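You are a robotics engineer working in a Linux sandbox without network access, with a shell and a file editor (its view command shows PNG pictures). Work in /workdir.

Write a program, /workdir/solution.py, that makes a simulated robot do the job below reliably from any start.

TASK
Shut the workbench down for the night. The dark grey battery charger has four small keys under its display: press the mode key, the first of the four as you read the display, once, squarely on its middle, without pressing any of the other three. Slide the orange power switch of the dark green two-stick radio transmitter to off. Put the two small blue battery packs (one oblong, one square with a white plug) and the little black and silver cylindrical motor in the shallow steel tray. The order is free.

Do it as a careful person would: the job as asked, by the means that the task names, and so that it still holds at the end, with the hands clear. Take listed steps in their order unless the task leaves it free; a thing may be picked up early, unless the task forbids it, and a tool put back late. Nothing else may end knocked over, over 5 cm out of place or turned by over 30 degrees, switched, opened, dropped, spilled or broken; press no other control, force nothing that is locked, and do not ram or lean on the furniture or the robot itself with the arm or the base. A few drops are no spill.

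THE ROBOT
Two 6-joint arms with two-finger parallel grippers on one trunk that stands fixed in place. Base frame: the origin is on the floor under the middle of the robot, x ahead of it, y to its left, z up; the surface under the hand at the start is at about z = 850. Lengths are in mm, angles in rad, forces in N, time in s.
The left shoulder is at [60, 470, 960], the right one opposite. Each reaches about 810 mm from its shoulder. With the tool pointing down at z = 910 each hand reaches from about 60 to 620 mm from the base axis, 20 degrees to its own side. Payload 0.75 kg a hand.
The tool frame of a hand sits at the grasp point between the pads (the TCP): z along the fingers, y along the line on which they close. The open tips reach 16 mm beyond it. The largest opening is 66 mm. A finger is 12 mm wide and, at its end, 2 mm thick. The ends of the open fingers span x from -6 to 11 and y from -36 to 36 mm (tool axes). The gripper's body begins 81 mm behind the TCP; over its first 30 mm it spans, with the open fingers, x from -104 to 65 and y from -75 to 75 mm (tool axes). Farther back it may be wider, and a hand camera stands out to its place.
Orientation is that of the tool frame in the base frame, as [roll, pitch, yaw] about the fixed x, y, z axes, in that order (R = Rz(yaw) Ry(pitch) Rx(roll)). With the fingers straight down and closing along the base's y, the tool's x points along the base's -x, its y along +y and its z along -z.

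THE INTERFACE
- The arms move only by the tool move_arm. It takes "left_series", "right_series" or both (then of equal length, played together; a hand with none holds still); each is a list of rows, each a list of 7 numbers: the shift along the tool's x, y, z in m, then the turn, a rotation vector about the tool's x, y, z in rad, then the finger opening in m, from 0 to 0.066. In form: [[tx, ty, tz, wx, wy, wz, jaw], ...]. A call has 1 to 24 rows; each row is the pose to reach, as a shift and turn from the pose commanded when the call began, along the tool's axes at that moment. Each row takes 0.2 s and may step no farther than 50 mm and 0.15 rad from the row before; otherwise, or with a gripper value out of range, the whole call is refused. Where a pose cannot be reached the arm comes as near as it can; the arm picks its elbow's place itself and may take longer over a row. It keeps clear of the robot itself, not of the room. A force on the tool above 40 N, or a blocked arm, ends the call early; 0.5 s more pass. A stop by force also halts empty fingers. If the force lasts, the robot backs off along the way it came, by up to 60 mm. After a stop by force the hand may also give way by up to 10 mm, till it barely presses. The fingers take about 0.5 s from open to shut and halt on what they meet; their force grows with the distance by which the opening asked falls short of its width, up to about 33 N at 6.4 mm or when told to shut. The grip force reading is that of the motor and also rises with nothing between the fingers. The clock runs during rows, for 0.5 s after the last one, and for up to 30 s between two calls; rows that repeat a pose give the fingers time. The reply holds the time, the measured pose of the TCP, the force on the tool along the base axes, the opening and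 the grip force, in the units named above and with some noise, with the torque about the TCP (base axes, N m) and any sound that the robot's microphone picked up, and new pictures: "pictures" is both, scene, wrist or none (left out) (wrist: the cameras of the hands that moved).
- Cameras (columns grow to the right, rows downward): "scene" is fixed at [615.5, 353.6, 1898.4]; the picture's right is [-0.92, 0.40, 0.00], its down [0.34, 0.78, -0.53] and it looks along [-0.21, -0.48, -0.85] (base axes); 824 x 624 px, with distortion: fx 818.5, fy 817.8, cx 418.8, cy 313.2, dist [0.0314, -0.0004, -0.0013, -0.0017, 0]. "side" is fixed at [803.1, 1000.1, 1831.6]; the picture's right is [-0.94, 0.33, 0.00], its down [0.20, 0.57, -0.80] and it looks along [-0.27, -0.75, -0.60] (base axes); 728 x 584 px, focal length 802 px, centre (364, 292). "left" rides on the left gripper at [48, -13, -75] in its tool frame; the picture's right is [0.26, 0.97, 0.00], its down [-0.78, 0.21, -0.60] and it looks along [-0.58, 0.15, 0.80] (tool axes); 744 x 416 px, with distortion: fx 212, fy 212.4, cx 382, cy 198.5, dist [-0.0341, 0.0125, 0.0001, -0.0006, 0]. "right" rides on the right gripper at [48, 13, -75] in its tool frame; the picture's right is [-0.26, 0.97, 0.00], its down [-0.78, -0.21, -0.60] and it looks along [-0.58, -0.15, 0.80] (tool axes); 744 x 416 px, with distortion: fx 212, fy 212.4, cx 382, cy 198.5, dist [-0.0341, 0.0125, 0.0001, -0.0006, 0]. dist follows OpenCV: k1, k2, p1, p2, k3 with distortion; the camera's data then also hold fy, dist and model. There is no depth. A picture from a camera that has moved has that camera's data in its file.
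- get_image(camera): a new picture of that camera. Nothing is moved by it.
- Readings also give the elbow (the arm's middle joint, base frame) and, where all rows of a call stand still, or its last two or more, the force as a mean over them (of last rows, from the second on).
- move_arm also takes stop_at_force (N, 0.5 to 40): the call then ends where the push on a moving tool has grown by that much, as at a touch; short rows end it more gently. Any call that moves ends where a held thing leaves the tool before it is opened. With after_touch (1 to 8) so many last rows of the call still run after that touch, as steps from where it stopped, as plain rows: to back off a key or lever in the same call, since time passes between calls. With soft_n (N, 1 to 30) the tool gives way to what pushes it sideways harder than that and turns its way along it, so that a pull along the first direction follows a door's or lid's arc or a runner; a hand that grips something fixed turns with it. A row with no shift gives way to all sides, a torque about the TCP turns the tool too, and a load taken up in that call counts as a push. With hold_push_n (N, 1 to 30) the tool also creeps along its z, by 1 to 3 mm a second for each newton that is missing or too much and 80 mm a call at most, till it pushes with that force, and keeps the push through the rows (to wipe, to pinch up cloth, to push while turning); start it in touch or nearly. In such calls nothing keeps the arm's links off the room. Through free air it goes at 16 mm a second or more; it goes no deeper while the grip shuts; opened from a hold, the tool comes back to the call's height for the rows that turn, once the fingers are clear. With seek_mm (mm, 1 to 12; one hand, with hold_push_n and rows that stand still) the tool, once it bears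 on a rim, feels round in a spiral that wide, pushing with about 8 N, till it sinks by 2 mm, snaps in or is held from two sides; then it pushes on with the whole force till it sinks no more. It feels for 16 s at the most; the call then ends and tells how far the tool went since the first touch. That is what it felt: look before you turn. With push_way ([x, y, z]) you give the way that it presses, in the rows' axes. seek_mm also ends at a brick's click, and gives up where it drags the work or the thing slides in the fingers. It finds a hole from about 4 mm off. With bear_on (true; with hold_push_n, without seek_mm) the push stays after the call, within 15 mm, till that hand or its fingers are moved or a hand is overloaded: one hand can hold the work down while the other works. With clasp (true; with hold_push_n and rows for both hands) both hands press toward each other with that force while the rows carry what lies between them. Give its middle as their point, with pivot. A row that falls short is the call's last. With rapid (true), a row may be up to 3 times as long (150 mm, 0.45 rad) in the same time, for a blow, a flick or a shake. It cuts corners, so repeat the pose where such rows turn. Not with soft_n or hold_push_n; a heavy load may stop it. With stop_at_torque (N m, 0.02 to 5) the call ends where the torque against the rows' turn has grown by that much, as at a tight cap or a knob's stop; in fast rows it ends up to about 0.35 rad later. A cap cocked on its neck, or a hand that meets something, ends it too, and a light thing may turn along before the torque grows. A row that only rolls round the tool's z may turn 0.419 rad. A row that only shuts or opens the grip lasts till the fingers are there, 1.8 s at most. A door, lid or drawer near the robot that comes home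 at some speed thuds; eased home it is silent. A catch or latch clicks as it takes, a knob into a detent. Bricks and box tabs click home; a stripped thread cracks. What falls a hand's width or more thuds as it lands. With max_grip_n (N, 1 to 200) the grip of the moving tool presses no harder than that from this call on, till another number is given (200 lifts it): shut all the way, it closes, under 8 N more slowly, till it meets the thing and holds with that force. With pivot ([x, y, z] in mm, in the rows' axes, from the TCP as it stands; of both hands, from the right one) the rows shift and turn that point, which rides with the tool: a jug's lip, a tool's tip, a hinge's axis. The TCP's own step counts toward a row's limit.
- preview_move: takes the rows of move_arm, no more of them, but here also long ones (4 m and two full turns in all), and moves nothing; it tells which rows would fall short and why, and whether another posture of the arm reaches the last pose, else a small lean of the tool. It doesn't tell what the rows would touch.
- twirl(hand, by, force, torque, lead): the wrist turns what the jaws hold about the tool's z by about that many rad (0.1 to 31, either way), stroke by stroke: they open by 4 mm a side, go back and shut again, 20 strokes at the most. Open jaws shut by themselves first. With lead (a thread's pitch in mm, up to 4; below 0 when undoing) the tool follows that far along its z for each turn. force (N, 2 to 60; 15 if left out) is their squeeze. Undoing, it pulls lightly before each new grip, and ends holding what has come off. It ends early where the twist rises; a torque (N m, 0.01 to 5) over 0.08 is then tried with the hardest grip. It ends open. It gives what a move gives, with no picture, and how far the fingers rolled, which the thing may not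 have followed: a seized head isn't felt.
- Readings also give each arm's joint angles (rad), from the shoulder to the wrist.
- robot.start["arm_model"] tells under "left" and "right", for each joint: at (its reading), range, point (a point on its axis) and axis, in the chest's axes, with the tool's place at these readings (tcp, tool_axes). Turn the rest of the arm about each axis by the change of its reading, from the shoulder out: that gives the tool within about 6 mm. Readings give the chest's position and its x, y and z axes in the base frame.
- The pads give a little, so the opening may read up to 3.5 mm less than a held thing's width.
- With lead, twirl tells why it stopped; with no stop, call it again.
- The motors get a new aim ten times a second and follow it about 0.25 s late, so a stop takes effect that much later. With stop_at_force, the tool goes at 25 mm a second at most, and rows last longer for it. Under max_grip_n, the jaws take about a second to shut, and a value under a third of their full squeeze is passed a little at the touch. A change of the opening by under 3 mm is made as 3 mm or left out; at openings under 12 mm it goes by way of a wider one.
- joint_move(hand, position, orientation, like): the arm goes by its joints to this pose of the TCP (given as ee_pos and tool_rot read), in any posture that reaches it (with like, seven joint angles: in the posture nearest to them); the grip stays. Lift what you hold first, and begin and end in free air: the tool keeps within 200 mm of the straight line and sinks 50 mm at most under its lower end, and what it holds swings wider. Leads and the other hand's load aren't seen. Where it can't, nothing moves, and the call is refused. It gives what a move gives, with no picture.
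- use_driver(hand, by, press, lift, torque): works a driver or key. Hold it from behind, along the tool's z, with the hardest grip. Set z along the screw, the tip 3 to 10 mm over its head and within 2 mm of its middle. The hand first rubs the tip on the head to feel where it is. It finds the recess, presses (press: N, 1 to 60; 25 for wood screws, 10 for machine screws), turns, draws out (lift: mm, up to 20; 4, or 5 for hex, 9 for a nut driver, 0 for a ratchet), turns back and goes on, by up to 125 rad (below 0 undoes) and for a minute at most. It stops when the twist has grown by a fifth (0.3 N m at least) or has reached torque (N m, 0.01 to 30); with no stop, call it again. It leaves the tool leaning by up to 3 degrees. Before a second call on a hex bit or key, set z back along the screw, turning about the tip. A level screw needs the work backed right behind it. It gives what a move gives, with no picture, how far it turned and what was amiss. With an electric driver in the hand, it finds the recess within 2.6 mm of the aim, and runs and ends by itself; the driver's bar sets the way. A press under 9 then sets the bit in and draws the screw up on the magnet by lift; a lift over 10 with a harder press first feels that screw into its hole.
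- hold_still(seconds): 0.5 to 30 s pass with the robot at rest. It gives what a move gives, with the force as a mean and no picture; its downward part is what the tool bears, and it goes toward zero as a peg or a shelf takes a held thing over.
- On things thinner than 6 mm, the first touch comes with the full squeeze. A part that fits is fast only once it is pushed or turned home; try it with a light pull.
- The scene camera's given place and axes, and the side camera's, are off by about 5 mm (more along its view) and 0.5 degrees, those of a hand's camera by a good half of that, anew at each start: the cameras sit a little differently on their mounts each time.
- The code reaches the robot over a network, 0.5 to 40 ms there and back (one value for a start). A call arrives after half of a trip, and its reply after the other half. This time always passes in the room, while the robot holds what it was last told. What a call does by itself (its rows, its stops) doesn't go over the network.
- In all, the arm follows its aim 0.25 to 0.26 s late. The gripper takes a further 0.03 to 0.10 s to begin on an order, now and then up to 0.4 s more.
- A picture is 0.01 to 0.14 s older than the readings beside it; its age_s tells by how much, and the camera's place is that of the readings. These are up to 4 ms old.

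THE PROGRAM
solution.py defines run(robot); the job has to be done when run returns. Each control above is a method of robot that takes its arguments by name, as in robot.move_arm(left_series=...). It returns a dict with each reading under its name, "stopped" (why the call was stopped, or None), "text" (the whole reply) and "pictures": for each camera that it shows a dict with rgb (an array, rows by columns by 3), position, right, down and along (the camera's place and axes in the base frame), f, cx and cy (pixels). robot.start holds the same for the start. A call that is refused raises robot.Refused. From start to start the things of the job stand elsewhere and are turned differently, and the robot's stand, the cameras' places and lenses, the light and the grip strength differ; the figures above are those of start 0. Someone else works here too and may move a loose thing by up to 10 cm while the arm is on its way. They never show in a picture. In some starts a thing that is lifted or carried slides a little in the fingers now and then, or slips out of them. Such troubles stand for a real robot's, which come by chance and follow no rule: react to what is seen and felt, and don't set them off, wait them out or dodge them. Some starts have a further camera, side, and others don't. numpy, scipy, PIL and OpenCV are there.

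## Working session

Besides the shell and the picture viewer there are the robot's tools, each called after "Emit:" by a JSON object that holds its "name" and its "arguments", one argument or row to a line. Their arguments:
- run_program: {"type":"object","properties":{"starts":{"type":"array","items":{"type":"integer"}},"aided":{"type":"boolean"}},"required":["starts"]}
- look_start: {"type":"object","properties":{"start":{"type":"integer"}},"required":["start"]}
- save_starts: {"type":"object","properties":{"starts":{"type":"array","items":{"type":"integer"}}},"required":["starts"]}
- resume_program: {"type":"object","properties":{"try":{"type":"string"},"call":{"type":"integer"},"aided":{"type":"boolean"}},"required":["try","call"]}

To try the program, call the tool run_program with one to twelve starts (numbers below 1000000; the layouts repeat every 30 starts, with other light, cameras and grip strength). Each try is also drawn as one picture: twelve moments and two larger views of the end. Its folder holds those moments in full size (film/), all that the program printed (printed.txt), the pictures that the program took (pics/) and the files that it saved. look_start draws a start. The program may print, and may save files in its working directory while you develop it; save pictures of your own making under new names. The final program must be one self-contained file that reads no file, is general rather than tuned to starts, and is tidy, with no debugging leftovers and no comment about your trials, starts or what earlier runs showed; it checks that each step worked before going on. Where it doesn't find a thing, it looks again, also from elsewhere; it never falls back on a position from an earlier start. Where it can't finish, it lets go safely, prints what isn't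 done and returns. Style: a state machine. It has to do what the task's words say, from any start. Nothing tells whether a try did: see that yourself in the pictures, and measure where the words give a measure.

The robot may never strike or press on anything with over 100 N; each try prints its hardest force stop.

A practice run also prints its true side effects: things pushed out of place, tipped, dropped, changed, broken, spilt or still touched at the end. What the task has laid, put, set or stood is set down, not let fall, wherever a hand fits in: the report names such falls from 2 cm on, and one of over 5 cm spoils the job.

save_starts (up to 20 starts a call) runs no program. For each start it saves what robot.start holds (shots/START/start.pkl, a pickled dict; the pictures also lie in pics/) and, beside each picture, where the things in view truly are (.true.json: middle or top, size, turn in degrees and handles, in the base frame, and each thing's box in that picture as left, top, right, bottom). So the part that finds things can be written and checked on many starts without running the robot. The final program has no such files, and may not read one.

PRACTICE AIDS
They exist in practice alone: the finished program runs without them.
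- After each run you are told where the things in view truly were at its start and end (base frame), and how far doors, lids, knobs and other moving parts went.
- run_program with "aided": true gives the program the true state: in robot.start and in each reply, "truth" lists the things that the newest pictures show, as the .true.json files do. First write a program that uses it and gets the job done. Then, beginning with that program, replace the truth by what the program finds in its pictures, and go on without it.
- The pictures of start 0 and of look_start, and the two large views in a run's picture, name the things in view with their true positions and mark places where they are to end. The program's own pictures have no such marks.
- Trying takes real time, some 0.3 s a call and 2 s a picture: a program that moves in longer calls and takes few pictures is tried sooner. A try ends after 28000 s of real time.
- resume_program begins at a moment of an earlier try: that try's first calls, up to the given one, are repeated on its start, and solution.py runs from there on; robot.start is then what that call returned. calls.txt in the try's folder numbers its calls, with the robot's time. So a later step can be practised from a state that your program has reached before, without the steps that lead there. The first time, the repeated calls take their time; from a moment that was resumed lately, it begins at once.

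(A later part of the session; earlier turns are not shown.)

```bash
cd /workdir; cat dev/p6_job.py; cat dev/tail.py
```

```text
# ---------------------------------------------------------------------------------------------- the job

# Place of the TCP, then heading, lean and roll in degrees, for the right hand; the left one mirrors them.
SURVEY = [(280, -330, 1110, 0, 0, 0), (300, -130, 1110, 50, 10, 30), (390, -30, 1115, 70, 25, 110),
          (520, -160, 1115, 20, 38, 145), (370, -290, 1150, -5, 25, 0), (430, -480, 1115, 30, 15, -60),
          (560, -330, 1120, 25, 42, -145)]
PARKED = (260, -600, 1130, -30, 0, 0)
NEAR_BENCH, FAR_BENCH = (np.array([420, -50]), (200, 520)), (np.array([700, -50]), (170, 520))
WAYS = [-UP, np.array([0.4, 0.4, -1]), np.array([0.4, -0.4, -1]), np.array([-0.3, 0, -1])]
SHAPES = {"tray": TRAY, "transmitter": TRANSMITTER, **ITEMS}
SHOULDER_PLAY = 0.052
ATTEMPTS, TIME_LIMIT = 6, 1200


class Job:
    """The state machine: each state is a method that does one step, checks it, and returns the next state."""

    def __init__(self, robot):
        self.robot, self.room = robot, Room()
        self.arms = [Arm(robot, side, self.room) for side in ("right", "left")]
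        self.calibration = Calibration(self.arms)
        self.fits, self.not_charger = {}, []
        self.attempts = dict.fromkeys(["survey", *ITEMS, "switch", "key"], 0)
        self.done, self.carried, self.set_in = set(), set(), set()
        self.task = self.grasp = self.delivery = self.trail = self.plan = self.panel = self.car = None

    def run(self):
        after_trouble = {self.recover: self.let_go, self.let_go: self.choose, self.finish: None}
        state = self.choose
        while state:
            try:
                state = state()
            except (Trouble, self.robot.Refused) as trouble:
                print(f"{self.task}: {trouble}")
                state = after_trouble.get(state, self.recover)
        left = [task for task in self.attempts if task not in self.done]
        print("Not done: " + ", ".join(left) if left else "The workbench is shut down.")

    # ------------------------------------------------------------------ moving and looking

    def station(self, x, y, z, heading, lean, roll, **options):
        mirror = 1 if self.arm.side == "right" else -1
        R = tool_frame(deg(heading * mirror), deg(lean), deg(roll * mirror))
        self.arm.travel(self.arm.chain.inverse(R, np.array([x, y * mirror, z])), **options)

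    def use(self, arm):
        """Works with this arm from now on, with the other one out of the way."""
        if arm is not self.arm:
            self.station(*PARKED)
            self.arm = arm

    def glance(self):
        view = self.arm.view()
        self.calibration.add(view, 8)
        self.room.carve(view)
        return view

    def look(self, point, distance, way, arms=None):
        """Brings a hand camera to bear on a point."""
        plans = [(*plan_look(arm, point, distance, way), arm) for arm in arms or self.arms]
        q, cost, arm = min(plans, key=lambda plan: plan[1] + 15 * (plan[2] is not self.arm))
        if np.isinf(cost):
            raise Trouble("no safe place to look from")
        self.use(arm)
        arm.jaw = OPEN
        arm.travel(q, pictures="wrist")
        return self.glance()

    def note(self, name, fit):
        self.fits[name] = fit
        self.room.note(name, fit, SHAPES[name].boxes)

    def in_tray(self, places, margin=0.0):
        return (np.abs(self.fits["tray"].to_own(places)[..., :2]) < TRAY_INSIDE / 2 + margin).all(-1)

    def open_to(self, name):
        """Where a thing may lie: not where another one is known to be."""
        def allowed(places):
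            good = np.ones(places.shape[:-1], bool)
            if name in ITEMS:
                good &= away_from(places, [self.fits[n].position for n in ITEMS if n != name and n in self.fits], 16)
                if "transmitter" in self.fits:
                    good &= (np.abs(self.fits["transmitter"].to_own(places)[..., :2] - [-18, 0]) > [75, 86]).any(-1)
                if "tray" in self.fits and name == "motor":
                    good &= ~self.in_tray(places, 6)
            return good
        return allowed

    def still_there(self, name, view):
        """Tells whether the view shows a thing about where it was, and notes its exact place."""
        old, shape = self.fits[name], SHAPES[name]
        new = shape.settle([view], old)
        moved = np.linalg.norm(new.position - old.position)
        same = moved < 13 and new.score > (max(shape.least, 0.72 * old.score) if moved > 4 else 0.7 * shape.least)
        print(name, "%.2f -> %.2f" % (old.score, new.score), (new.position - old.position)[:2]) if not same or moved > 3 else 0
        if same:
            self.note(name, new)
        return same

    def relocate(self, name):
        """Finds a thing in a close view: near its last place, or else wherever a new round of looks shows it."""
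        for attempt, way in enumerate(WAYS):
            if attempt == 2 or name not in self.fits:
                self.take_stock(self.tour(8), [name])
            if name not in self.fits:
                continue
            for _ in range(2):
                last = self.fits[name].position
                view = self.look(last, 210, way)
                fit = spot({name: SHAPES[name]}, [view], last, 150, self.open_to(name)).get(name)
                if fit is None:
                    break
                self.note(name, fit)
                if np.linalg.norm(fit.position - last) < 40:
                    self.room.update()
                    return view
        raise Trouble(f"the {name} is not to be seen")

    def tour(self, search):
        """Views of the whole bench from both hands."""
        views = []
        for arm in self.arms[::-1]:
            self.use(arm)
            arm.jaw = OPEN
            for station in SURVEY:
                self.station(*station, pictures="wrist")
                views.append(arm.view())
                self.calibration.add(views[-1], search)
        return views

    def take_stock(self, views, names):
        for group in (("tray", "transmitter"), ("square pack", "oblong pack"), ("motor",)):
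            sought = {name: SHAPES[name] for name in group if name in names}
            for name, fit in spot(sought, views, *NEAR_BENCH, self.open_to(group[0]), doubt=0.4).items():
                self.note(name, fit)

    def place_car(self):
        """The model car is tall and open, so that its hull is too rough to pass close by; its own shape is not."""
        self.car = CAR.settle(self.calibration.views, self.car)
        print("car", self.car) if self.car.score < 0.31 else 0
        if self.car.score > CAR.least:
            self.room.fill("car", self.car.to_base(CAR_SURFACE))
        self.room.update()

    # ------------------------------------------------------------------ states: in general

    def choose(self):
        tasks = self.attempts if "survey" in self.done else ["survey"]
        waiting = [task for task in tasks if task not in self.done and self.attempts[task] < ATTEMPTS]
        if not waiting or self.arm.reply["t"] > TIME_LIMIT:
            return self.finish
        self.task = min(waiting, key=lambda task: self.attempts[task] // 3)
        self.attempts[self.task] += 1
        for arm in self.arms:
            arm.clicks = 0
        return {"survey": self.survey, "switch": self.find_switch, "key": self.find_key}.get(self.task, self.find_item)

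    def survey(self):
        for arm in self.arms:
            arm.anchor()
        views = self.tour(26)
        if self.calibration.polish() > 0.01:
            raise Trouble("the views of the bench don't agree")
        for view in views:
            self.room.carve(view)
        self.take_stock(views, SHAPES)
        self.car = CAR.pick(views, *FAR_BENCH)
        self.place_car()
        self.done.add("survey")
        return self.check_tray

    def recover(self):
        """Takes what the hand still holds back the way it came."""
        if self.trail is not None and self.holds():
            self.arm.follow(self.trail[np.abs(self.trail - self.arm.q).max(1).argmin()::-1], 12, free=False)
        return self.let_go

    def let_go(self):
        """Opens the fingers, low over the bench if they hold something, and draws the hand back."""
        arm, laden, self.trail = self.arm, self.trail is not None, None
        if self.task == "key" and arm.clicks:
            self.done.add("key")
        if laden:
            place = arm.point(self.grasp.middle)
            below = np.r_[place[:2], BENCH_Z + ITEMS[self.task].height]
            self.note(self.task, Fit(below, self.fits[self.task].yaw, 0.0))
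            if self.holds():
                arm.shift(below - place, 10, free=False)
                arm.grip(arm.opening + 8)
        arm.draw_back(55)
        return self.check_tray if laden else self.choose

    def finish(self):
        self.station(*PARKED)

    # ------------------------------------------------------------------ states: packs and motor

    def check_tray(self):
        """Looks where the tray stands, and which of the things that the hand has carried lie in it."""
        view, found = self.relocate("tray"), {}
        middle, shapes = self.fits["tray"].position, {name: IN_TRAY[name] for name in self.carried}
        for attempt, way in enumerate(WAYS[:3]):
            if attempt and self.carried - set(found):
                view = self.look(middle, 190, way)
            found = spot(shapes, [view], middle, 70, lambda places: self.in_tray(places, -6), 0.9, found)
            found = {name: fit for name, fit in found.items() if name in self.set_in or fit.score > 1.2 * shapes[name].least}
        print("in tray", *("%s %.2f" % (n[:3], f.score) for n, f in found.items())) if len(found) != len(self.carried) or len(found) == 3 else 0
        for name, fit in found.items():
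            self.fits[name] = fit
            self.room.note(name, fit, IN_TRAY[name].boxes)
        self.done = (self.done - self.carried) | set(found)
        return self.choose

    def holds(self):
        return self.grasp.widths[0] - 4.5 < self.arm.opening < self.grasp.widths[1] + 2

    def last_item(self):
        return self.done.issuperset(set(ITEMS) - {self.task})

    def find_item(self):
        self.relocate(self.task)
        self.carried.discard(self.task)
        self.set_in.discard(self.task)
        return self.hover

    def hover(self):
        name, planned = self.task, self.fits[self.task]
        self.grasp = grasp = plan_fetch(self.arms, name, planned, self.fits["tray"], self.last_item())
        if grasp is None:
            self.look(planned.position, 200, WAYS[self.attempts[name] % len(WAYS)])
            raise Trouble("no clear way to take it to the tray")
        self.use(grasp.arm)
        self.arm.jaw = grasp.opening
        self.arm.travel(self.arm.posture(grasp.R, grasp.tcp - HOVER * grasp.R[:, 2]), pictures="wrist")
        if not self.still_there(name, self.glance()):
            raise Trouble("it is no longer where it was")
        now = self.fits[name]
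        spin = turn(2, now.yaw - planned.yaw)
        grasp.R, grasp.tcp = spin @ grasp.R, now.position + spin @ (grasp.tcp - planned.position)
        return self.take_hold

    def take_hold(self):
        arm, grasp = self.arm, self.grasp
        arm.home_in(grasp.R, grasp.tcp - 24 * grasp.R[:, 2], 2.0, pace=15)
        arm.line(grasp.R, grasp.tcp, 8, free=False, pictures="wrist")
        arm.grip(0)
        if not self.holds():
            width = arm.opening
            arm.grip(grasp.opening)
            raise Trouble(f"the fingers closed to {width:.0f} mm")
        self.carried.add(self.task)
        self.trail = arm.straight(grasp.R, grasp.tcp + CARRY * UP)
        arm.follow(self.trail, 10, pictures="wrist")
        return self.carry

    def carry(self):
        arm, tray = self.arm, self.fits["tray"]
        R, tcp = arm.chain.forward(arm.q)
        tcp[2] = self.grasp.tcp[2] + CARRY
        self.delivery = plan_delivery(self.grasp, R, tcp, tray, self.last_item())
        if self.delivery is None:
            raise Trouble("no way into the tray from here")
        self.trail = np.vstack([self.trail, self.delivery.path])
        arm.follow(self.delivery.path, 22, pictures="wrist")
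        if match([arm.view()], TRAY.layers, tray.position, 4, TRAY.cell, [tray.yaw]).score < 0.8 * TRAY.least:
            raise Trouble("the tray is no longer where it was")
        return self.set_down

    def set_down(self):
        arm, R, tcp = self.arm, self.delivery.R, self.delivery.tcp
        arm.home_in(R, tcp + (CARRY - 6) * UP, 2.0)
        arm.line(R, tcp - UP, 7, free=False)
        if not self.holds():
            raise Trouble("it is no longer between the fingers")
        arm.grip(arm.opening + 8)
        self.trail = None
        self.set_in.add(self.task)
        spin = R @ self.grasp.R.T
        old = self.fits[self.task]
        self.note(self.task, Fit(tcp + R @ self.grasp.middle, old.yaw + np.arctan2(spin[1, 0], spin[0, 0]), old.score))
        arm.line(R, tcp + CARRY * UP, 10)
        return self.check_tray

    # ------------------------------------------------------------------ states: transmitter

    def knob_place(self, view):
        radio = self.fits["transmitter"]
        knob = KNOB.settle([view], Fit(radio.to_base([-33, 0, 3.5]), radio.yaw, 0))
        print("knob", radio.to_own(knob.position), knob.score)
        if knob.score < KNOB.least:
            raise Trouble("the switch is not to be seen")
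        return radio.to_own(knob.position)

    def find_switch(self):
        knob = self.knob_place(self.relocate("transmitter"))
        if knob[0] < SWITCH_OFF + 2:
            self.done.add("switch")
            return self.choose
        plans = [(*plan_slide(arm, self.fits["transmitter"], knob), arm) for arm in self.arms]
        self.plan, cost, arm = min(plans, key=lambda plan: plan[1])
        if np.isinf(cost):
            raise Trouble("it is out of reach")
        self.use(arm)
        return self.slide_switch

    def slide_switch(self):
        arm, planned = self.arm, self.fits["transmitter"]
        R, start, end = self.plan
        arm.travel(arm.posture(R, start + HOVER * UP), pictures="wrist")
        if not self.still_there("transmitter", self.glance()):
            raise Trouble("the transmitter is no longer where it was")
        radio = self.fits["transmitter"]
        start, end = (radio.to_base(planned.to_own(place)) for place in (start, end))
        arm.grip(0)
        arm.home_in(R, start + 12 * UP, 1.5, pace=15)
        arm.home_in(R, start, 1.0, pace=6, pictures="wrist")
        arm.line(R, end + 4 * unit(end - start), 4, free=False, pictures="wrist")
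        print("slide", radio.to_own(arm.point(np.zeros(3))) - radio.to_own(end))
        arm.line(R, start + 4 * UP, 10)
        arm.line(R, start + HOVER * UP, 20)
        return self.choose

    # ------------------------------------------------------------------ states: charger

    def sight_panel(self, view):
        """Finds the keys anew in a close view, at the distance at which their pattern has the right size."""
        fit = CHARGER.settle([view], self.panel)
        ray = unit(fit.position - view.position)
        self.panel = max((match([view], CHARGER.layers, fit.position + farther * ray, 1.5, CHARGER.cell,
                                fit.yaw + deg(np.arange(-1, 1.1, 0.5))) for farther in range(-6, 7)),
                         key=lambda f: f.score)
        print("panel", self.panel, "%.0f" % np.linalg.norm(fit.position - view.position))
        if self.panel.score < CHARGER.least:
            raise Trouble("the keys are not to be seen from close by")

    def find_key(self):
        others = [*(fit.position for fit in (self.car, *self.fits.values())), *self.not_charger[-2:]]
        self.panel = CHARGER.search(self.calibration.views, *FAR_BENCH, lambda places: away_from(places, others, 95))
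        arm = min(self.arms, key=lambda a: np.linalg.norm(a.chain.shoulder - self.panel.position))
        for way in WAYS[:3]:
            view = self.look(self.panel.position, 200, way - 2 * key_normal(self.panel), [arm])
            if (rough := CHARGER.search([view], self.panel.position, 30)).score > 2.3 * CHARGER.least:
                break
        else:
            self.not_charger.append(self.panel.position)
            raise Trouble("the keys are not to be seen")
        self.panel = CHARGER.settle([view], rough)
        print("panel %.2f" % rough.score, self.panel)
        self.room.fill("charger", self.panel.to_base(CHARGER_SURFACE))
        self.place_car()
        self.plan = plan_press(arm, self.panel)
        if self.plan is None:
            raise Trouble("there is no clear way to it")
        return self.aim_at_key

    def aim_at_key(self):
        arm, R = self.arm, self.plan
        arm.grip(0)
        for stage in KEY_SIGHTS:
            tcp = press_place(R, self.panel, *stage)
            if stage == KEY_SIGHTS[0]:
                arm.travel(arm.posture(R, tcp), pictures="wrist")
            else:
                arm.line(R, tcp, 8, pictures="wrist")
            self.sight_panel(arm.view())
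        corner = press_corner(R, self.panel)
        for stage in KEY_CREEP:
            arm.nudge(R, corner, press_place(R, self.panel, *stage) + R @ corner)
        for _ in range(7):
            height, miss, sweep = self.over_key()
            if arm.clicks or height < 4 or miss < 0.6:
                break
            arm.nudge(R, corner, key_middle(self.panel) - max(height - 1, 6) * unit(sweep))
        print("aim", self.over_key()[:2])
        return self.press_key if self.over_key()[1] < 1.5 else self.leave_key

    def over_key(self):
        """How far the shoulder has to sweep the fingertips down to the key, by how much they'd miss, and its lever."""
        arm, middle = self.arm, key_middle(self.panel)
        sweep = arm.chain.levers(arm.q, middle)[1]
        to_go = middle - arm.point(press_corner(self.plan, self.panel))
        return to_go @ unit(sweep), np.linalg.norm(np.cross(to_go, unit(sweep))), sweep

    def press_key(self):
        """One stroke of the shoulder, whose softness turns what lies beyond the key into a light push."""
        height, _, sweep = self.over_key()
        for stroke in (height + 9, 6, 6, 6):
            if not self.arm.clicks:
                self.arm.swing(stroke / np.linalg.norm(sweep), round(stroke / 2.6))
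                print("press", self.over_key()[:2], (self.arm.point(press_corner(self.plan, self.panel)) - key_middle(self.panel)) @ turn(2, self.panel.yaw) @ turn(1, -PANEL_SLOPE))
        return self.leave_key

    def leave_key(self):
        """Lifts the fingertips well off before any other joint turns back, so that they can't dip onto it again."""
        arm, R = self.arm, self.plan
        arm.swing(arm.read[1] - arm.sent[1] - SHOULDER_PLAY)
        for _ in range(6):
            if self.over_key()[0] > 8:
                break
            arm.swing(-0.01)
        arm.friction.note(arm.q, np.array([0, -1, 0, 0, 0, 0]), arm.read - arm.sent)
        arm.line(R, press_place(R, self.panel, KEY_SIGHTS[1][0], 10), 8, pictures="wrist")
        arm.line(R, press_place(R, self.panel, *KEY_SIGHTS[0]), 10)
        if not arm.clicks:
            raise Trouble("it did not click")
        self.done.add("key")
        return self.check_tray


def run(robot):
    Job(robot).run()


import pickle as _pk, time as _tm, traceback as _tb, builtins as _bi
np.set_printoptions(legacy='1.25',precision=1,suppress=True,linewidth=170)
SKIP=[]; MAXREC=4; STATE={'ev':[]}; _P=[]
def print(*a):
    _bi.print('[%d]'%(len(_P[0].log)-1),*[np.array(x) if isinstance(x,tuple) else '%.3f'%x if isinstance(x,(float,np.floating)) else x for x in a])
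Fit.__repr__=lambda f:'%s %.0f %.2f'%(f.position,np.degrees(f.yaw),f.score)
class _Log:
    def __init__(s,robot): s._r=robot; s.start=robot.start; s.Refused=robot.Refused; s.log=[('start',{},robot.start)]
    def __getattr__(s,n):
        def f(**kw):
            r=getattr(s._r,n)(**kw); s.log.append((n,kw,r))
            if 'job' in STATE: STATE.setdefault('errs',{})[len(s.log)-1]=[a.error for a in STATE['job'].arms]
            if r.get('stopped'): print('STOP',r['stopped'][:200])
            for l in r['text'].split('\n'):
                if 'sound' in l or 'micro' in l or 'heard' in l: print(l[:200])
            return r
        return f
def _trace(name):
    f=getattr(Job,name)
    def g(s,*a,**k):
        STATE['ev'].append((len(_P[0].log)-1,name,s.task,dict(fits={n:(x.position,x.yaw,x.score) for n,x in s.fits.items()},panel=s.panel and (s.panel.position,s.panel.yaw,s.panel.score),plan=s.plan,err=[x.error for x in s.arms],grasp=s.grasp and (s.grasp.arm.side,s.grasp.R,s.grasp.tcp,s.grasp.cost),deliv=s.delivery and (s.delivery.R,s.delivery.tcp,s.delivery.cost))))
        if name=='recover':
            STATE['n']=STATE.get('n',0)+1
            if STATE['n']>MAXREC: raise KeyError('dev abort')
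        return f(s,*a,**k)
    setattr(Job,name,g)
for _n in 'survey choose recover let_go finish find_item hover take_hold carry set_down check_tray find_switch slide_switch find_key aim_at_key press_key leave_key'.split():
    if hasattr(Job,_n): _trace(_n)
def run(robot):
    p=_Log(robot); _P[:]=[p]; t=_tm.process_time(); j=STATE['job']=Job(p); j.done|=set(SKIP)
    try: j.run()
    except Exception: print(_tb.format_exc()[-1200:])
    finally:
        del STATE['job']; STATE['err']=[a.error for a in j.arms]; STATE['free']=np.packbits(j.room.free)
        print('cpu %.0f'%(_tm.process_time()-t)); _pk.dump((p.log,STATE),open('log.pkl','wb'))
```

```bash
cd /workdir; cat dev/p4_find.py dev/p5_plan.py; cat dev/mk dev/mkx.py dev/ev.py dev/rp.py dev/xb1.py
```

```text
# ---------------------------------------------------------------------------------------------- finding things

def disc(middle, radius):
    angle = np.linspace(0, 2 * np.pi, 24, endpoint=False)
    return np.array(middle, float) + radius * np.c_[np.cos(angle), np.sin(angle), 0 * angle]


def roller(start, end, radius):
    """A cylinder that lies along x."""
    return np.vstack([disc((0, 0, x), radius) for x in (start, end)])[:, ::-1]


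@dataclass
class Fit:
    """Where a stencil fits best, and how well (1 at best)."""
    position: np.ndarray
    yaw: float
    score: float

    def to_base(self, points):
        return self.position + np.asarray(points, float) @ turn(2, self.yaw).T

    def to_own(self, points):
        return (points - self.position) @ turn(2, self.yaw)


def stencil(patches, yaw, eye, cell, half):
    """Convex patches, each painted 1, 0 or -1, as an eye sees them on the level plane through their origin."""
    picture = np.zeros((2 * half + 1,) * 2, np.float32)
    for corners, value in patches:
        points = corners @ turn(2, yaw).T
        flat = (eye + (points - eye) * (eye[2] / (eye[2] - points[:, 2:])))[:, :2] / cell + half
        cv2.fillConvexPoly(picture, cv2.convexHull(np.rint(flat * 16).astype(np.int32)), float(value), shift=4)
    return picture / np.where(picture > 0, max((picture > 0).sum(), 1), max((picture < 0).sum(), 1)).astype(np.float32)


def match(views, layers, middle, reach, cell, yaws, allowed=None):
    """Slides and turns a stencil over the level plane round middle; all its layers have to agree with their cues.

    Over a wide reach the stencil is drawn as from straight above, over a short one as each view sees it.
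    The score is that of the part in sight.
    """
    half = int(1.35 * max(np.linalg.norm(c, axis=1).max() for _, patches in layers for c, _ in patches) / cell)
    cues = sorted({cue for cue, _ in layers})
    steps = [np.arange(-n, n + 1) * cell for n in (np.ones(2) * reach / cell).astype(int) + half]
    plane = middle + np.stack([*np.meshgrid(*steps), np.zeros((len(steps[1]), len(steps[0])))], -1)
    inner = np.s_[half:-half, half:-half]
    evidence, weights = [], 0
    for view in views:
        at = view.project(plane)
        weight = sample(view.clear, at) * view.sharpness(plane)
        weights, flat = weights + weight, np.array([sample(view.cues()[cue], at) for cue in cues]) * weight
        if np.max(reach) <= 40:
            evidence.append((view.position - middle, flat))
        else:
            evidence = [(1e6 * UP, flat + sum(earlier for _, earlier in evidence))]
    evidence = [(eye, dict(zip(cues, np.float32(flat / (weights + 0.005))))) for eye, flat in evidence]
    usable = True if allowed is None else allowed(plane[inner])
    best = Fit(middle, 0.0, 0.0)
    for yaw in yaws:
        score = usable * np.prod([np.maximum(sum(
            cv2.matchTemplate(flat[cue], stencil(patches, yaw, eye, cell, half), cv2.TM_CCORR)
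            for eye, flat in evidence), 0) for cue, patches in layers], axis=0) ** (1 / len(layers))
        at = np.unravel_index(score.argmax(), score.shape)
        if score[at] > best.score:
            best, (row, column) = Fit(plane[inner][at], yaw, float(score[at])), at
    if best.score:
        used = sum(np.abs(stencil(patches, best.yaw, evidence[0][0], cell, half)) for _, patches in layers)
        seen = (weights / (weights + 0.005))[row:row + 2 * half + 1, column:column + 2 * half + 1]
        best.score /= max(np.average(seen, weights=used), 0.4)
    return best


@dataclass
class Shape:
    """A thing's looks and the boxes that it fills, round a point at the given height over the bench."""
    height: float
    layers: list
    least: float
    boxes: tuple = ()
    grips: tuple = ()
    from_afar: list = None
    cell: float = 0.5
    step: float = deg(15)
    width: float = 16

    def search(self, views, middle, reach, allowed=None):
        """The likeliest place in a wide area."""
        return match(views, self.from_afar or self.layers, np.r_[middle[:2], BENCH_Z + self.height], reach, 1.5,
                     np.arange(0, 2 * np.pi, self.step), allowed)

    def pick(self, views, middle, reach):
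        """The best of the four likeliest places in a wide area."""
        rough = []
        for _ in range(4):
            rough.append(self.search(views, middle, reach, lambda at: away_from(at, [f.position for f in rough], 50)))
        return max((self.settle(views, fit, True) for fit in rough), key=lambda fit: fit.score)

    def settle(self, views, fit, any_way=False, allowed=None):
        """The exact place near a rough one, from the views that show it largest."""
        views = sorted(views, key=lambda view: -view.sharpness(fit.position) * view.sees(fit.position)[0])[:8]
        yaws = np.arange(0, 2 * np.pi, self.step) if any_way else fit.yaw + self.step * np.arange(-2, 3)
        fit = match(views, self.layers, fit.position, max(14, 26 * self.cell), 2 * self.cell, yaws, allowed)
        return match(views, self.layers, fit.position, 4, self.cell, fit.yaw + self.step * np.linspace(-0.8, 0.8, 13),
                     allowed)


def outline(middle, size, band=4):
    return [(block(middle, np.add(size, (2 * band, 2 * band, 0))), -1), (block(middle, size), 1)]


def on_panel(u, v, rise=0.0):
    """Points of the charger's sloping panel: u along the keys and v up the slope from the mode key's middle."""
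    u, v, rise = np.broadcast_arrays(u, v, rise)
    return np.stack([v, -u, rise], -1) @ turn(1, -PANEL_SLOPE).T


def panel_patch(left, right, low, high):
    return on_panel([left, right, right, left], [low, low, high, high])


def key_square(number, half):
    return panel_patch(KEY_PITCH * number - half, KEY_PITCH * number + half, -half, half)


def key_frames(*numbers):
    """The lines printed round the charger's keys: red for the mode key, green for the last one."""
    return [(key_square(n, half), value) for half, value in ((10.4, -1), (8.4, 1), (7.1, -1), (5, 0)) for n in numbers]


PANEL_SLOPE, KEY_PITCH, KEY_RISE = deg(25.7), 18.1, 2.7
CHARGER = Shape(
    32.5, [("red print", key_frames(0)), ("green print", key_frames(3)), ("print", key_frames(0, 1, 2, 3))], 0.06,
    from_afar=[("red print", [(panel_patch(-18, 45, -10, 18), -1), (key_square(0, 8.5), 1)]),
               ("green print", [(panel_patch(9, 72, -10, 18), -1), (key_square(3, 8.5), 1)]),
               ("print", [(panel_patch(-22, 76, -12, 18), -1), (panel_patch(-9, 63, -13, 18), 1)]),
               ("print", [(panel_patch(-22, 76, 22, 46), -1), (panel_patch(-6, 61, 29, 42), 1)]),
               ("grey", [(panel_patch(-30, 80, -12, 24), 1)]),
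               ("ground", [(block((-42, -27, -30), (16, 100, 0)), 1), (block((42, -27, 0), (112, 116, 0)), -1)])],
    cell=0.25, step=deg(6))

CHARGER_SURFACE = np.vstack([box_surface((42, -27, -20), (126, 126, 24), 4), box_surface((80, -27, 8), (50, 126, 32), 4),
                             on_panel(*combinations(np.arange(-36, 90, 4), np.arange(-20, 62, 4)))])


def car_parts(grow):
    """The model car's wheels, chassis and front bumper, each made larger all round."""
    wheel = roller(-11 - grow, 11 + grow, 29 + grow)[:, [1, 0, 2]]
    parts = [*(wheel + hub for hub in CAR_HUBS), *(block(at, np.add(size, 2 * grow)) for at, size in CAR_BOXES[:2])]
    return [part @ CAR_ROLL.T for part in parts]


# The car stands askew on a post. Its boxes are the chassis, the bumpers, the battery, and its strap and plugs.
CAR_ROLL, CAR_HUBS = turn(0, deg(15)), np.stack(combinations([-74, 74], [-53, 53], [0]), 1)
CAR_BOXES = [((4, 4, 14), (235, 50, 30)), ((-118, 3, 10), (14, 84, 20)), ((126, 4, 14), (10, 84, 20)),
             ((23, 8, 36), (36, 50, 24)), ((25, 70, 35), (30, 64, 6)), ((1, 55, 21), (8, 22, 8)),
             ((25, 37, -13), (12, 12, 30))]
CAR_OUTLINE = "ground", [(part, value) for grow, value in ((12, 1), (0, -1)) for part in car_parts(grow)]
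CAR = Shape(102, [CAR_OUTLINE, ("blue", outline((-80, -6, 22), (20, 26, 12), 10))], 0.25, from_afar=[CAR_OUTLINE],
            cell=1.0, step=deg(6))
WHEEL = np.array([(x, y, z) for x, y, z in zip(*combinations(range(-28, 29, 4), range(-9, 10, 3), range(-28, 29, 4)))
                  if np.hypot(x, z) < 28.5])
CAR_SURFACE = np.vstack([np.vstack([*(WHEEL + hub for hub in CAR_HUBS), *(box_surface(*box, 4) for box in CAR_BOXES)])
                         @ CAR_ROLL.T, box_surface((2, 11, -49), (16, 16, 100), 4),
                         box_surface((2, 11, -94), (70, 70, 10), 4)])

# The transmitter's origin lies midway between its sticks; the switch slides along x, and is off far from them.
SWITCH_ON, SWITCH_OFF, KNOB_SIZE = -28.5, -38.5, np.array([9.0, 12.0, 7.0])
KNOB = Shape(42, [("orange", outline((0, 0, 0), KNOB_SIZE, 3))], 0.5, cell=0.25)
TRANSMITTER_FACE = [
    *(("pale", [(disc((0, y, 0), radius), value) for radius, value in ((33, -1), (28, 1), (22, -1), (12, 0))])
      for y in (-46.5, 46.5)),
    ("orange", outline((-33, 0, 3), (20, 12, 0), 14))]
TRANSMITTER = Shape(
    38.5, TRANSMITTER_FACE, 0.3,
    boxes=(((-18, 0, -19), (150, 172, 38)), ((70, 0, -15), (32, 96, 20)),
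           ((0, -46.5, 18), (12, 12, 36)), ((0, 46.5, 18), (12, 12, 36))),
    from_afar=[*TRANSMITTER_FACE,
               ("ground", [(block((-18, 0, 0), (190, 210, 0)), 1), (block((-18, 0, 0), (146, 168, 0)), -1)])],
    step=deg(6))

TRAY_INSIDE, TRAY_FLOOR, TRAY_RIM = np.array([121.0, 76.0]), 2.0, 20.0
TRAY = Shape(
    10, [("steel", [(block((0, 0, 0), (140, 96, 20)), -1),
                    (np.vstack([block((0, 0, 10), (128, 84, 0)), block((0, 0, -10), (123, 78, 0))]), 1),
                    (block((0, 0, 0), (100, 56, 0)), 0)])], 0.6,
    boxes=(*(((x, 0, 0), (4, 84, 20)) for x in (-62.5, 62.5)), *(((0, y, 0), (129, 4, 20)) for y in (-40, 40))),
    cell=0.75, step=deg(6))


def motor_ring(x):
    return "red", [(block((x - 2, 0, 6.5), (13, 9, 0)), -1), (block((x, 0, 6.5), (5, 9, 0)), 0),
                   (block((x, 0, 6.5), (2, 9, 0)), 1)]


# A grip is the direction in which the fingers close, the least and the greatest width there, and a cost.
ITEMS = {
    "square pack": Shape(
        5.5, [("blue", outline((0, 0, 0), (29.5, 20.5, 11)))], 0.45,
        boxes=(((0, 0, 0), (30, 21, 11)), ((0, 0, 2), (18, 41, 6))),
        grips=((0, 29.5, 30, 0), (np.pi / 2, 20, 41, 30)), width=21),
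    "oblong pack": Shape(
        5, [("blue", [*outline((1.2, 0, 0), (35.5, 23, 10)), (block((4, 0, 5), (25, 19, 0)), 0),
                      (block((-17.5, 0, 0), (3, 18, 8)), 0)])], 0.45,
        boxes=(((0, 0, 0), (38, 23, 10)),),
        grips=((np.pi / 2, 23, 23, 0), (0, 38, 38, 8)), width=22),
    "motor": Shape(
        7.5, [("metal", [(roller(-15, 15, 11.5), -1), (roller(-10.5, 10.5, 7.5), 1), (block((5.5, 0, 4), (4.5, 15, 6)), 0)]),
              ("metal", [(block((17, 0, 0), (7, 14, 0)), -1), (roller(13, 21, 2.5), 0), (roller(13, 20, 1), 1)]),
              motor_ring(5.5)], 0.4,
        boxes=(((0, 0, 0), (21, 15, 15)), ((15, 0, 0), (10, 3, 3))),
        grips=((np.pi / 2, 14, 16, 0), (0, 20, 41, 40)),
        from_afar=[("metal", [(roller(-14.5, 14.5, 11.5), -1), (roller(-10.5, 10.5, 7.5), 1)]),
                   ("ground", [(roller(-22, 22, 17), 1), (roller(-13.5, 13.5, 10), 0)])]),
}
# On the tray's steel, the motor stands out by its red ring alone.
IN_TRAY = {**ITEMS, "motor": Shape(
    9.5, [motor_ring(0), ("steel", [(block((0, 0, 3), (16, 24, 0)), 1), (block((0, 0, 5), (6, 16, 0)), 0)])], 0.42,
    boxes=(((0, 0, 0), (32, 16, 15)),))}


def spot(shapes, views, middle, reach, allowed, doubt=1.0, known=()):
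    """Finds those of the named shapes that lie in an area, each at a place of its own, besides the known ones."""
    found = dict(known)
    sought = {name: shape for name, shape in shapes.items() if name not in found}

    def find(shape):
        def vacant(places):
            return allowed(places) & away_from(places, [fit.position for fit in found.values()], shape.width)
        return shape.settle(views, shape.search(views, middle, reach, vacant), True, vacant)

    while sought:
        fits = {name: find(shape) for name, shape in sought.items()}
        name = max(fits, key=lambda n: fits[n].score)
        if fits[name].score >= doubt * sought.pop(name).least:
            found[name] = fits[name]
    return found


# ---------------------------------------------------------------------------------------------- planning

HOVER, CARRY = 50.0, TRAY_RIM + 10
# Stages on the way to the key: how far back along the fingers, and how far up.
KEY_SIGHTS, KEY_CREEP = ((55, 6), (26, 7)), ((12, 8), (3, 9))


def strain(q):
    """A cost for nearly stretched elbows, where friction shows as a large force."""
    return 60 * short_of(0.55, q[..., 2])


def reachable(*postures):
    return np.flatnonzero(~np.isnan(sum(postures)).any(-1))


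def plan_look(arm, point, distance, way):
    """The cheapest safe posture from which the hand camera sees a point along a certain way, and its cost."""
    heading, lean, roll, farther = combinations(deg(np.arange(-90, 91, 18)), deg(np.arange(0, 61, 12)),
                                                deg(np.arange(-180, 180, 20)), [1, 1.25, 1.6])
    R = tool_frame(heading, lean, roll)
    sight = R @ unit(PAD + [12, 0, 0] - arm.seat)
    q = arm.posture(R, point - R @ arm.seat - (distance * farther)[:, None] * sight)
    k = reachable(q)
    if not k.size:
        return None, np.inf
    gap = arm.clearance(q[k], hand_points(OPEN)[::2])
    ray = point - sight[k, None] * np.arange(60, 200, 10)[:, None]
    hidden = np.minimum(short_of(8, arm.room.distance(ray)), 12).sum(1)
    cost = (angle_between(sight[k], way) + 40 * (farther[k] - 1) + 0.25 * hidden + 0.5 * strain(q[k])
            + 4 * np.abs(q[k] - arm.q).max(1) + 2 * short_of(35, gap) + np.where(gap < 18, np.inf, 0))
    return q[k[cost.argmin()]], cost.min()


@dataclass
class Grasp:
    """A pose in which the fingers stand on either side of an item; load and middle are the item in tool axes."""
    arm: Arm
    name: str
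    R: np.ndarray
    tcp: np.ndarray
    widths: tuple
    opening: float
    load: np.ndarray
    middle: np.ndarray
    cost: float


def plan_grasps(arm, name, fit):
    """The ways in which an arm can take an item, the best first."""
    shape, grasps = ITEMS[name], []
    surface = fit.to_base(np.vstack([box_surface(*box, pitch=7) for box in shape.boxes]))
    flip, lean, tilt = combinations([0, np.pi], deg(np.arange(-36, 37, 6)), deg([-10, 0, 10]))
    for (direction, least, most, dislike), spare in ((grip, spare) for grip in shape.grips for spare in (16, 8)):
        R = turn(2, fit.yaw + direction + flip - np.pi / 2) @ turn(0, tilt) @ turn(1, np.pi - lean)
        tips, tcp = tip_points(most + spare), fit.position - R @ PAD
        lowest = (tips @ flipped(R))[..., 2].min(1) + tcp[:, 2]
        tcp = tcp + R[..., 2] * ((fit.position[2] - shape.height + 1.5 - lowest) / R[:, 2, 2])[:, None]
        stages = [arm.posture(R, tcp + by) for by in (0, -HOVER * R[..., 2], CARRY * UP)]
        k = reachable(*stages)
        if not k.size:
            continue
        body = np.min([arm.clearance(q[k], hand_points(most + spare, -25), name) for q in stages], axis=0)
        fingers = arm.room.distance(tips @ flipped(R[k]) + tcp[k, None], name).min(1)
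        cost = (dislike + (16 - spare) + 0.3 * np.degrees(np.abs(lean[k])) + 1.2 * np.degrees(np.abs(tilt[k]))
                + 2 * short_of(20, body) + 6 * short_of(4, fingers) + strain(stages[2][k])
                + 3 * np.abs(stages[1][k] - arm.q).max(1))
        grasps += [Grasp(arm, name, R[i], tcp[i], (least, most), most + spare, (surface - tcp[i]) @ R[i],
                         (fit.position - tcp[i]) @ R[i], c) for i, c in zip(k[body > 0], cost[body > 0])]
    return sorted(grasps, key=lambda grasp: grasp.cost)


@dataclass
class Delivery:
    """The path that carries an item to above a free place in the tray, and the pose in which it is let go."""
    path: np.ndarray
    R: np.ndarray
    tcp: np.ndarray
    cost: float


def plan_delivery(grasp, R0, tcp0, tray, last):
    """From a pose at carrying height to the best place in the tray, with the item kept level; None if there is none.

    The middle of the tray is kept free for the last item.
    """
    arm, room = grasp.arm, grasp.arm.room
    spin, u, v = combinations(deg(np.arange(-180, 181, 15)), np.arange(-45, 46, 5.0), np.arange(-24, 25, 6.0))
    R = turn(2, spin) @ R0
    place = tray.to_base(np.c_[u, v, 0 * u])
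    tcp = place - R @ grasp.middle
    tcp[:, 2] = grasp.tcp[2] + TRAY_FLOOR
    down, above = arm.posture(R, tcp), arm.posture(R, tcp + CARRY * UP)
    k = reachable(down, above)
    if not k.size:
        return None
    load, tips = (points @ flipped(R[k]) + tcp[k, None] for points in (grasp.load, tip_points(grasp.widths[1] + 6)[::2]))
    margin = np.minimum(room.distance(load[:, ::2], grasp.name).min(1), room.distance(tips, grasp.name).min(1) + 2)
    aside = np.linalg.norm((load - tray.position)[..., :2], axis=-1).min(1)
    cost = (6 * short_of(6, margin) + 0.3 * short_of(12, margin) + 0.8 * short_of(0 if last else 28, aside)
            + 1.5 * np.abs(spin[k]) + strain(above[k]))
    for i, c in sorted(zip(k[margin > 1], cost[margin > 1]), key=lambda pair: pair[1])[:60:2]:
        body = arm.clearance(down[i], hand_points(grasp.opening, -25), grasp.name)
        path = plan_carry(grasp, R0, tcp0, spin[i], tcp[i] + (CARRY - TRAY_FLOOR) * UP) if body > 8 else None
        if path is not None:
            return Delivery(path, R[i], tcp[i], c)
    return None


def plan_carry(grasp, R0, tcp0, spin, tcp1):
    """A level path for a held item: straight if that is clear, else round or, at last, over what is in the way."""
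    arm = grasp.arm
    share = np.linspace(0, 1, 30)[:, None]
    R = turn(2, share[:, 0] * spin) @ R0
    start, end = tcp0 + R0 @ grasp.middle, tcp1 + R[-1] @ grasp.middle
    aside = np.cross(UP, unit(end - start + [1e-6, 0, 0]))
    for swerve, rise in ((0, 0), (35, 0), (-35, 0), (70, 0), (-70, 0), (110, 0), (-110, 0), (0, 18)):
        bow = np.sin(np.pi * share) ** 0.7 * (swerve * aside + rise * UP)
        path = arm.posture(R, start + share * (end - start) + bow - R @ grasp.middle)
        if np.isnan(path).any() or np.abs(np.diff(path, axis=0)).max() > 0.6:
            continue
        gaps = np.minimum(arm.clearance(path, hand_points(grasp.widths[1], -25), grasp.name) - 7,
                          arm.clearance(path, np.vstack([grasp.load, tip_points(grasp.widths[1])]), grasp.name))
        if gaps.min() > min(7, gaps[0] - 1):
            return path
    return None


def plan_fetch(arms, name, fit, tray, last):
    """The grasp that makes taking an item and setting it in the tray easiest; None if there is none."""
    best, lowest = None, np.inf
    for arm in arms:
        failed = set()
        for grasp in plan_grasps(arm, name, fit)[:80]:
            slant = tuple(np.round(grasp.R[2], 2))
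            if grasp.cost >= lowest or slant in failed:
                continue
            delivery = plan_delivery(grasp, grasp.R, grasp.tcp + CARRY * UP, tray, last)
            if delivery is None:
                failed.add(slant)
            elif grasp.cost + delivery.cost < lowest:
                best, lowest = grasp, grasp.cost + delivery.cost
                if delivery.cost < 18:
                    break
    return best


def plan_slide(arm, radio, knob):
    """Tool axes, and the places of the TCP before and after the closed fingertips have pushed the switch off."""
    lean, tilt, flip = combinations(deg(np.arange(-12, 25, 4)), deg(np.arange(-24, 25, 4)), [0, np.pi])
    R = turn(2, radio.yaw) @ turn(0, tilt) @ tool_frame(0, lean, flip)
    edge = np.where(flip[:, None] == 0, [9.0, 0, TIP], [-2.0, 0, TIP])
    start, end = (radio.to_base([x + KNOB_SIZE[0] / 2, knob[1], 0]) + 4 * UP - np.einsum("nij,nj->ni", R, edge)
                  for x in (knob[0] + 6, SWITCH_OFF))
    stages = [arm.posture(R, tcp) for tcp in (start, end, start + HOVER * UP)]
    k = reachable(*stages)
    if not k.size:
        return None, np.inf
    body = np.min([arm.clearance(q[k], hand_points(0, -20)) for q in stages], axis=0)
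    cost = np.degrees(np.abs(lean[k]) + 0.6 * np.abs(tilt[k])) + 4 * flip[k] + 3 * short_of(18, body) + strain(stages[2][k])
    i = k[cost.argmin()]
    return (R[i], start[i], end[i]), cost.min()


def key_normal(panel):
    return panel.to_base(on_panel(0, 0, 1)) - panel.position


def key_middle(panel):
    return panel.to_base(on_panel(0, 0, KEY_RISE))


def press_corner(R, panel):
    """The point of the closed fingertips that meets the key first."""
    return PAD - np.clip(8 * flipped(R) @ key_normal(panel), -1, 1) * [4.5, 1, 0]


def press_place(R, panel, back=0.0, up=0.0):
    """The place of the TCP at a stage on the way to the middle of the mode key."""
    corner = np.einsum("...ij,...j->...i", R, press_corner(R, panel) + [0, 0, back])
    return key_middle(panel) + up * UP - corner


def plan_press(arm, panel):
    """Tool axes that meet the key as squarely as reach and surroundings allow; None if there are none."""
    normal, best, lowest = key_normal(panel), None, np.inf
    next_key = panel.to_base(on_panel(KEY_PITCH - 5.8, np.linspace(-5, 5, 5), KEY_RISE))
    for heading in panel.yaw + deg(np.arange(-60, 61, 3)):
        R = tool_frame(heading, *combinations(deg(np.arange(20, 69, 2)), deg(np.arange(-180, 180, 10))))
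        R = R[np.abs(R[..., 0] @ normal) > 0.15]
        stages = [arm.posture(R, press_place(R, panel, *stage)) for stage in ((0, 0), (0, 11), *KEY_SIGHTS)]
        k = reachable(*stages)
        if not k.size:
            continue
        R, gaps = R[k], np.min([arm.gaps(q[k], hand_points(0, -40)) for q in stages], axis=0)
        tips = tip_points(0) @ flipped(R) + press_place(R, panel)[:, None]
        beside = np.linalg.norm(tips[:, :, None] - next_key, axis=-1).min((1, 2))
        cost = (0.5 * angle_between(R[..., 2], -normal) + 0.4 * angle_between(R @ (PAD - arm.seat), -normal)
                + crowding(gaps) + 4 * short_of(12, gaps.min(1)) + 2 * short_of(8, beside) + 0.5 * strain(stages[0][k])
                + np.where(gaps.min(1) > 4, 0, np.inf))
        if cost.min() < lowest:
            best, lowest = R[cost.argmin()], cost.min()
    return best
#!/bin/sh
cd /workdir/dev; cat p[1-6]_*.py tail.py > ../solution.py; python -c "import ast;ast.parse(open('/workdir/solution.py').read())"
import sys,pickle,base64
from o7 import *
run,call,body=sys.argv[1],int(sys.argv[2]),open(sys.argv[3]).read()
A,out=commands(run); o=[x for x in out if x[0]==call][0]; log,ST=pickle.load(open(f'/workdir/runs/{run}/log.pkl','rb'))
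s=log[0][2]; st={k:v for k,v in s.items() if k not in('pictures','truth')}; st['pictures']={'right':{k:v for k,v in s['pictures']['right'].items() if k!='rgb'}}
e=[e for e in ST['ev'] if e[1]=='press_key'][-1][3]
src=''.join(open(f).read() for f in sorted(glob.glob('p[1-5]_*.py')))+f'''
import pickle,base64
START,SENT,EV=pickle.loads(base64.b64decode({base64.b64encode(pickle.dumps((st,o[1][-1],e)))!r}))
def setup(robot):
    class Rb: start=START
    arm=Arm(Rb,'right',Room()); arm.robot=robot; arm.take(robot.start); arm.sent=SENT; arm.jaw=0; arm.error=EV['err'][0]
    return arm,Fit(*EV['panel']),EV['plan']
'''+body
open('../solution.py','w').write(src)
import sys,pickle,numpy as np,cv2
from lib import show,grid
np.set_printoptions(precision=1,suppress=True,linewidth=190)
run=sys.argv[1]; log,ST=pickle.load(open(f'/workdir/runs/{run}/log.pkl','rb'))
if len(sys.argv)==2:
    print(' '.join('%d:%s'%(e[0],e[1]) for e in ST['ev']))
    print('pics',[i for i,(n,k,r) in enumerate(log) if r.get('pictures')])
else:
    ims=[]
    for i in map(int,sys.argv[2:]):
        for s,p in log[i][2]['pictures'].items():
            im=np.array(p['rgb']).copy(); cv2.putText(im,str(i),(5,25),0,0.9,(255,255,0),2); ims.append(cv2.resize(im,None,fx=.7,fy=.7,interpolation=cv2.INTER_AREA))
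    show(grid(ims,3))
import sys,pickle,glob,os,time,lib
for f in sorted(glob.glob('/workdir/dev/p[0-9]_*.py')): exec(compile(open(f).read(),f,'exec'))
np.set_printoptions(precision=1,suppress=True,linewidth=190)
from lib import show,grid
def rebuild(run,polish_at=14,cache=True):
    """arms, room, views (with .call) from a run's log"""
    log,ST=pickle.load(open(f'/workdir/runs/{run}/log.pkl','rb'))
    class Rb: start=log[0][2]
    room=Room(); arms={s:Arm(Rb,s,room) for s in ('right','left')}; V=[]
    if 'err' in ST:
        for a,e in zip(arms.values(),ST['err']): a.error=e
    for i,(n,kw,r) in enumerate(log[1:],1):
        for s,a in arms.items():
            if s+'_ee_pos' in r: a.take(r)
            if 'errs' in ST: a.error=ST['errs'].get(max(i+1,20),ST['err'])[s=='left']
            if s in (r.get('pictures') or {}): v=View(a,r['pictures'][s]); v.call=i; v.opening=a.opening; V.append(v)
    st=int(run.split('start')[1]); TT=lib.truth(st%30)
    if 'truth' in log[0][2]: TT.update({t['name']:t for t in log[0][2]['truth'] if 'centre' in t})
    return arms,room,V,TT,log,ST
def crop(v,P,r=30,n=240,gamma=1):
    u=v.project(np.array([P],float))[0]; k=r*212/((P-v.position)@v.axes[:,2])
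    M=np.array([[n/2/k,0,n/2-u[0]*n/2/k],[0,n/2/k,n/2-u[1]*n/2/k]]); im=cv2.warpAffine(v.rgb,M,(n,n),flags=cv2.INTER_CUBIC)
    return (255*(im/255.)**gamma).astype('u1'),M
def hmap(room,k=2):
    h=np.where(room.solid.any(2),(room.solid*np.arange(1,43)).max(2),0)[::-1,::-1]
    im=cv2.applyColorMap((h*6).astype('u1'),cv2.COLORMAP_TURBO)[:,:,::-1].copy(); im[h==0]=0
    return cv2.resize(im,None,fx=k,fy=k,interpolation=cv2.INTER_NEAREST)

def at(V,i): return [v for v in V if v.call==i][0]
def fits_at(ST,i): return {n:Fit(*f) for n,f in [e for e in ST['ev'] if e[0]<=i][-1][3]['fits'].items()}
Fit.__repr__=lambda f:'%s %.0f %.2f'%(f.position,np.degrees(f.yaw),f.score)
def survey(run):
    D=pickle.load(open(f'/workdir/dev/out/S_{run}.pkl','rb'))
    class Rb: start=D['start']
    room=Room(); arms={s:Arm(Rb,s,room) for s in ('right','left')}; V=[]
    for a,e in zip(arms.values(),D['err']): a.error=e
    for s,i,r in D['calls']:
        arms[s].take(r); v=View(arms[s],r['pictures'][s]); v.call=i; V.append(v)
    return arms,room,V,D['TT']
def surveys(): return sorted(f[2:-4] for f in os.listdir('/workdir/dev/out') if f.startswith('S_'))
def run(robot):
    arm,panel,R=setup(robot); corner=press_corner(R,panel); mid=key_middle(panel); sweep=arm.chain.levers(arm.q,mid)[1]; L=np.linalg.norm(sweep); d=sweep/L
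    H=lambda:(mid-arm.point(corner))@d
    def swing(mm,per): n=max(1,int(np.ceil(abs(mm)/per))); arm.send(arm.sent+np.linspace(0,mm/L,n+1)[1:,None]*[0,1,0,0,0,0])
    rng=np.random.default_rng(1); res={}
    for rep in range(7):
        for per in (30,6,2.5,1.2):
            h=H(); arm.clicks=0; n=0
            for st in (h+8,6,6):
                if not arm.clicks: swing(st,per); n+=1
            c=arm.clicks; hp=H(); arm.clicks=0
            swing((arm.read[1]-arm.sent[1]-0.06)*L,40)
            while H()<9: swing(-6,40)
            res.setdefault(per,[]).append('%d/%d(%.0f,%.1f,%d)'%(c,arm.clicks,h,hp,n)); arm.clicks=0
            top=H(); swing(25,40); goal=rng.uniform(6,9.5)
            while H()>min(top-1,goal): swing(2.5,40)
    for k,v in res.items(): print(k,*v)
    print(np.round((arm.point(corner)-mid+H()*d),1))
```

```bash
cd /workdir; ls runs; ls runs/020_start16; cat runs/020_start16/printed.txt; sed -n 70,100p runs/020_start16/calls.txt | cut -c1-250
```

```text
003_start0
004_start0
005_start13
005_start3
005_start4
005_start8
006_start0
006_start19
006_start2
006_start9
007_start0
008_start0
009_start19
009_start2
009_start21
009_start25
010_start18
010_start19
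010_start21
011_start18
011_start2
011_start21
012_start18
012_start2
012_start21
013_start2
014_start2
015_start18
015_start2
015_start21
016_start18
017_start1
017_start5
017_start6
017_start7
018_start1
018_start10
018_start11
018_start5
018_start7
019_start10
019_start11
019_start5
019_start7
020_start12
020_start14
020_start15
020_start16
020_start17
020_start5
calls.txt
film
film.png
log.pkl
pics
printed.txt
solution.py
[59] in tray obl 0.89 squ 0.80 mot 0.64
[62] knob [-28.2   0.2   3.5] 0.884
[71] slide [-1.6  1.5 -0.6]
[74] knob [-38.    0.5   3.5] 0.893
[77] panel 0.26 [ 756.  -311.   882.5] 9 0.19
[79] panel [ 754.  -308.5  885.7] 9 0.20 152
[80] panel [ 755.9 -309.6  884. ] 8 0.19 132
[83] aim [8.5 0.1]
[84] heard: click, click
[84] press [-1.4  0.2] [-0.7 -0.3 -1.2]
[91] in tray obl 0.89 squ 0.79 mot 0.64
[93] The workbench is shut down.
[93] cpu 105
70 216.9 s move_arm
71 219.3 s move_arm
72 220.8 s move_arm
73 222.7 s move_arm
74 226.3 s move_arm
75 240.7 s move_arm
76 246.5 s move_arm
77 248.0 s move_arm
78 258.6 s move_arm
79 260.1 s move_arm
80 266.6 s move_arm
81 272.9 s move_arm
82 274.2 s move_arm
83 275.4 s move_arm
84 277.3 s move_arm
85 278.1 s move_arm
86 278.8 s move_arm
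87 279.5 s move_arm
88 280.3 s move_arm
89 282.2 s move_arm
90 283.9 s move_arm
91 286.9 s move_arm
92 294.2 s move_arm
93 295.9 s move_arm
```

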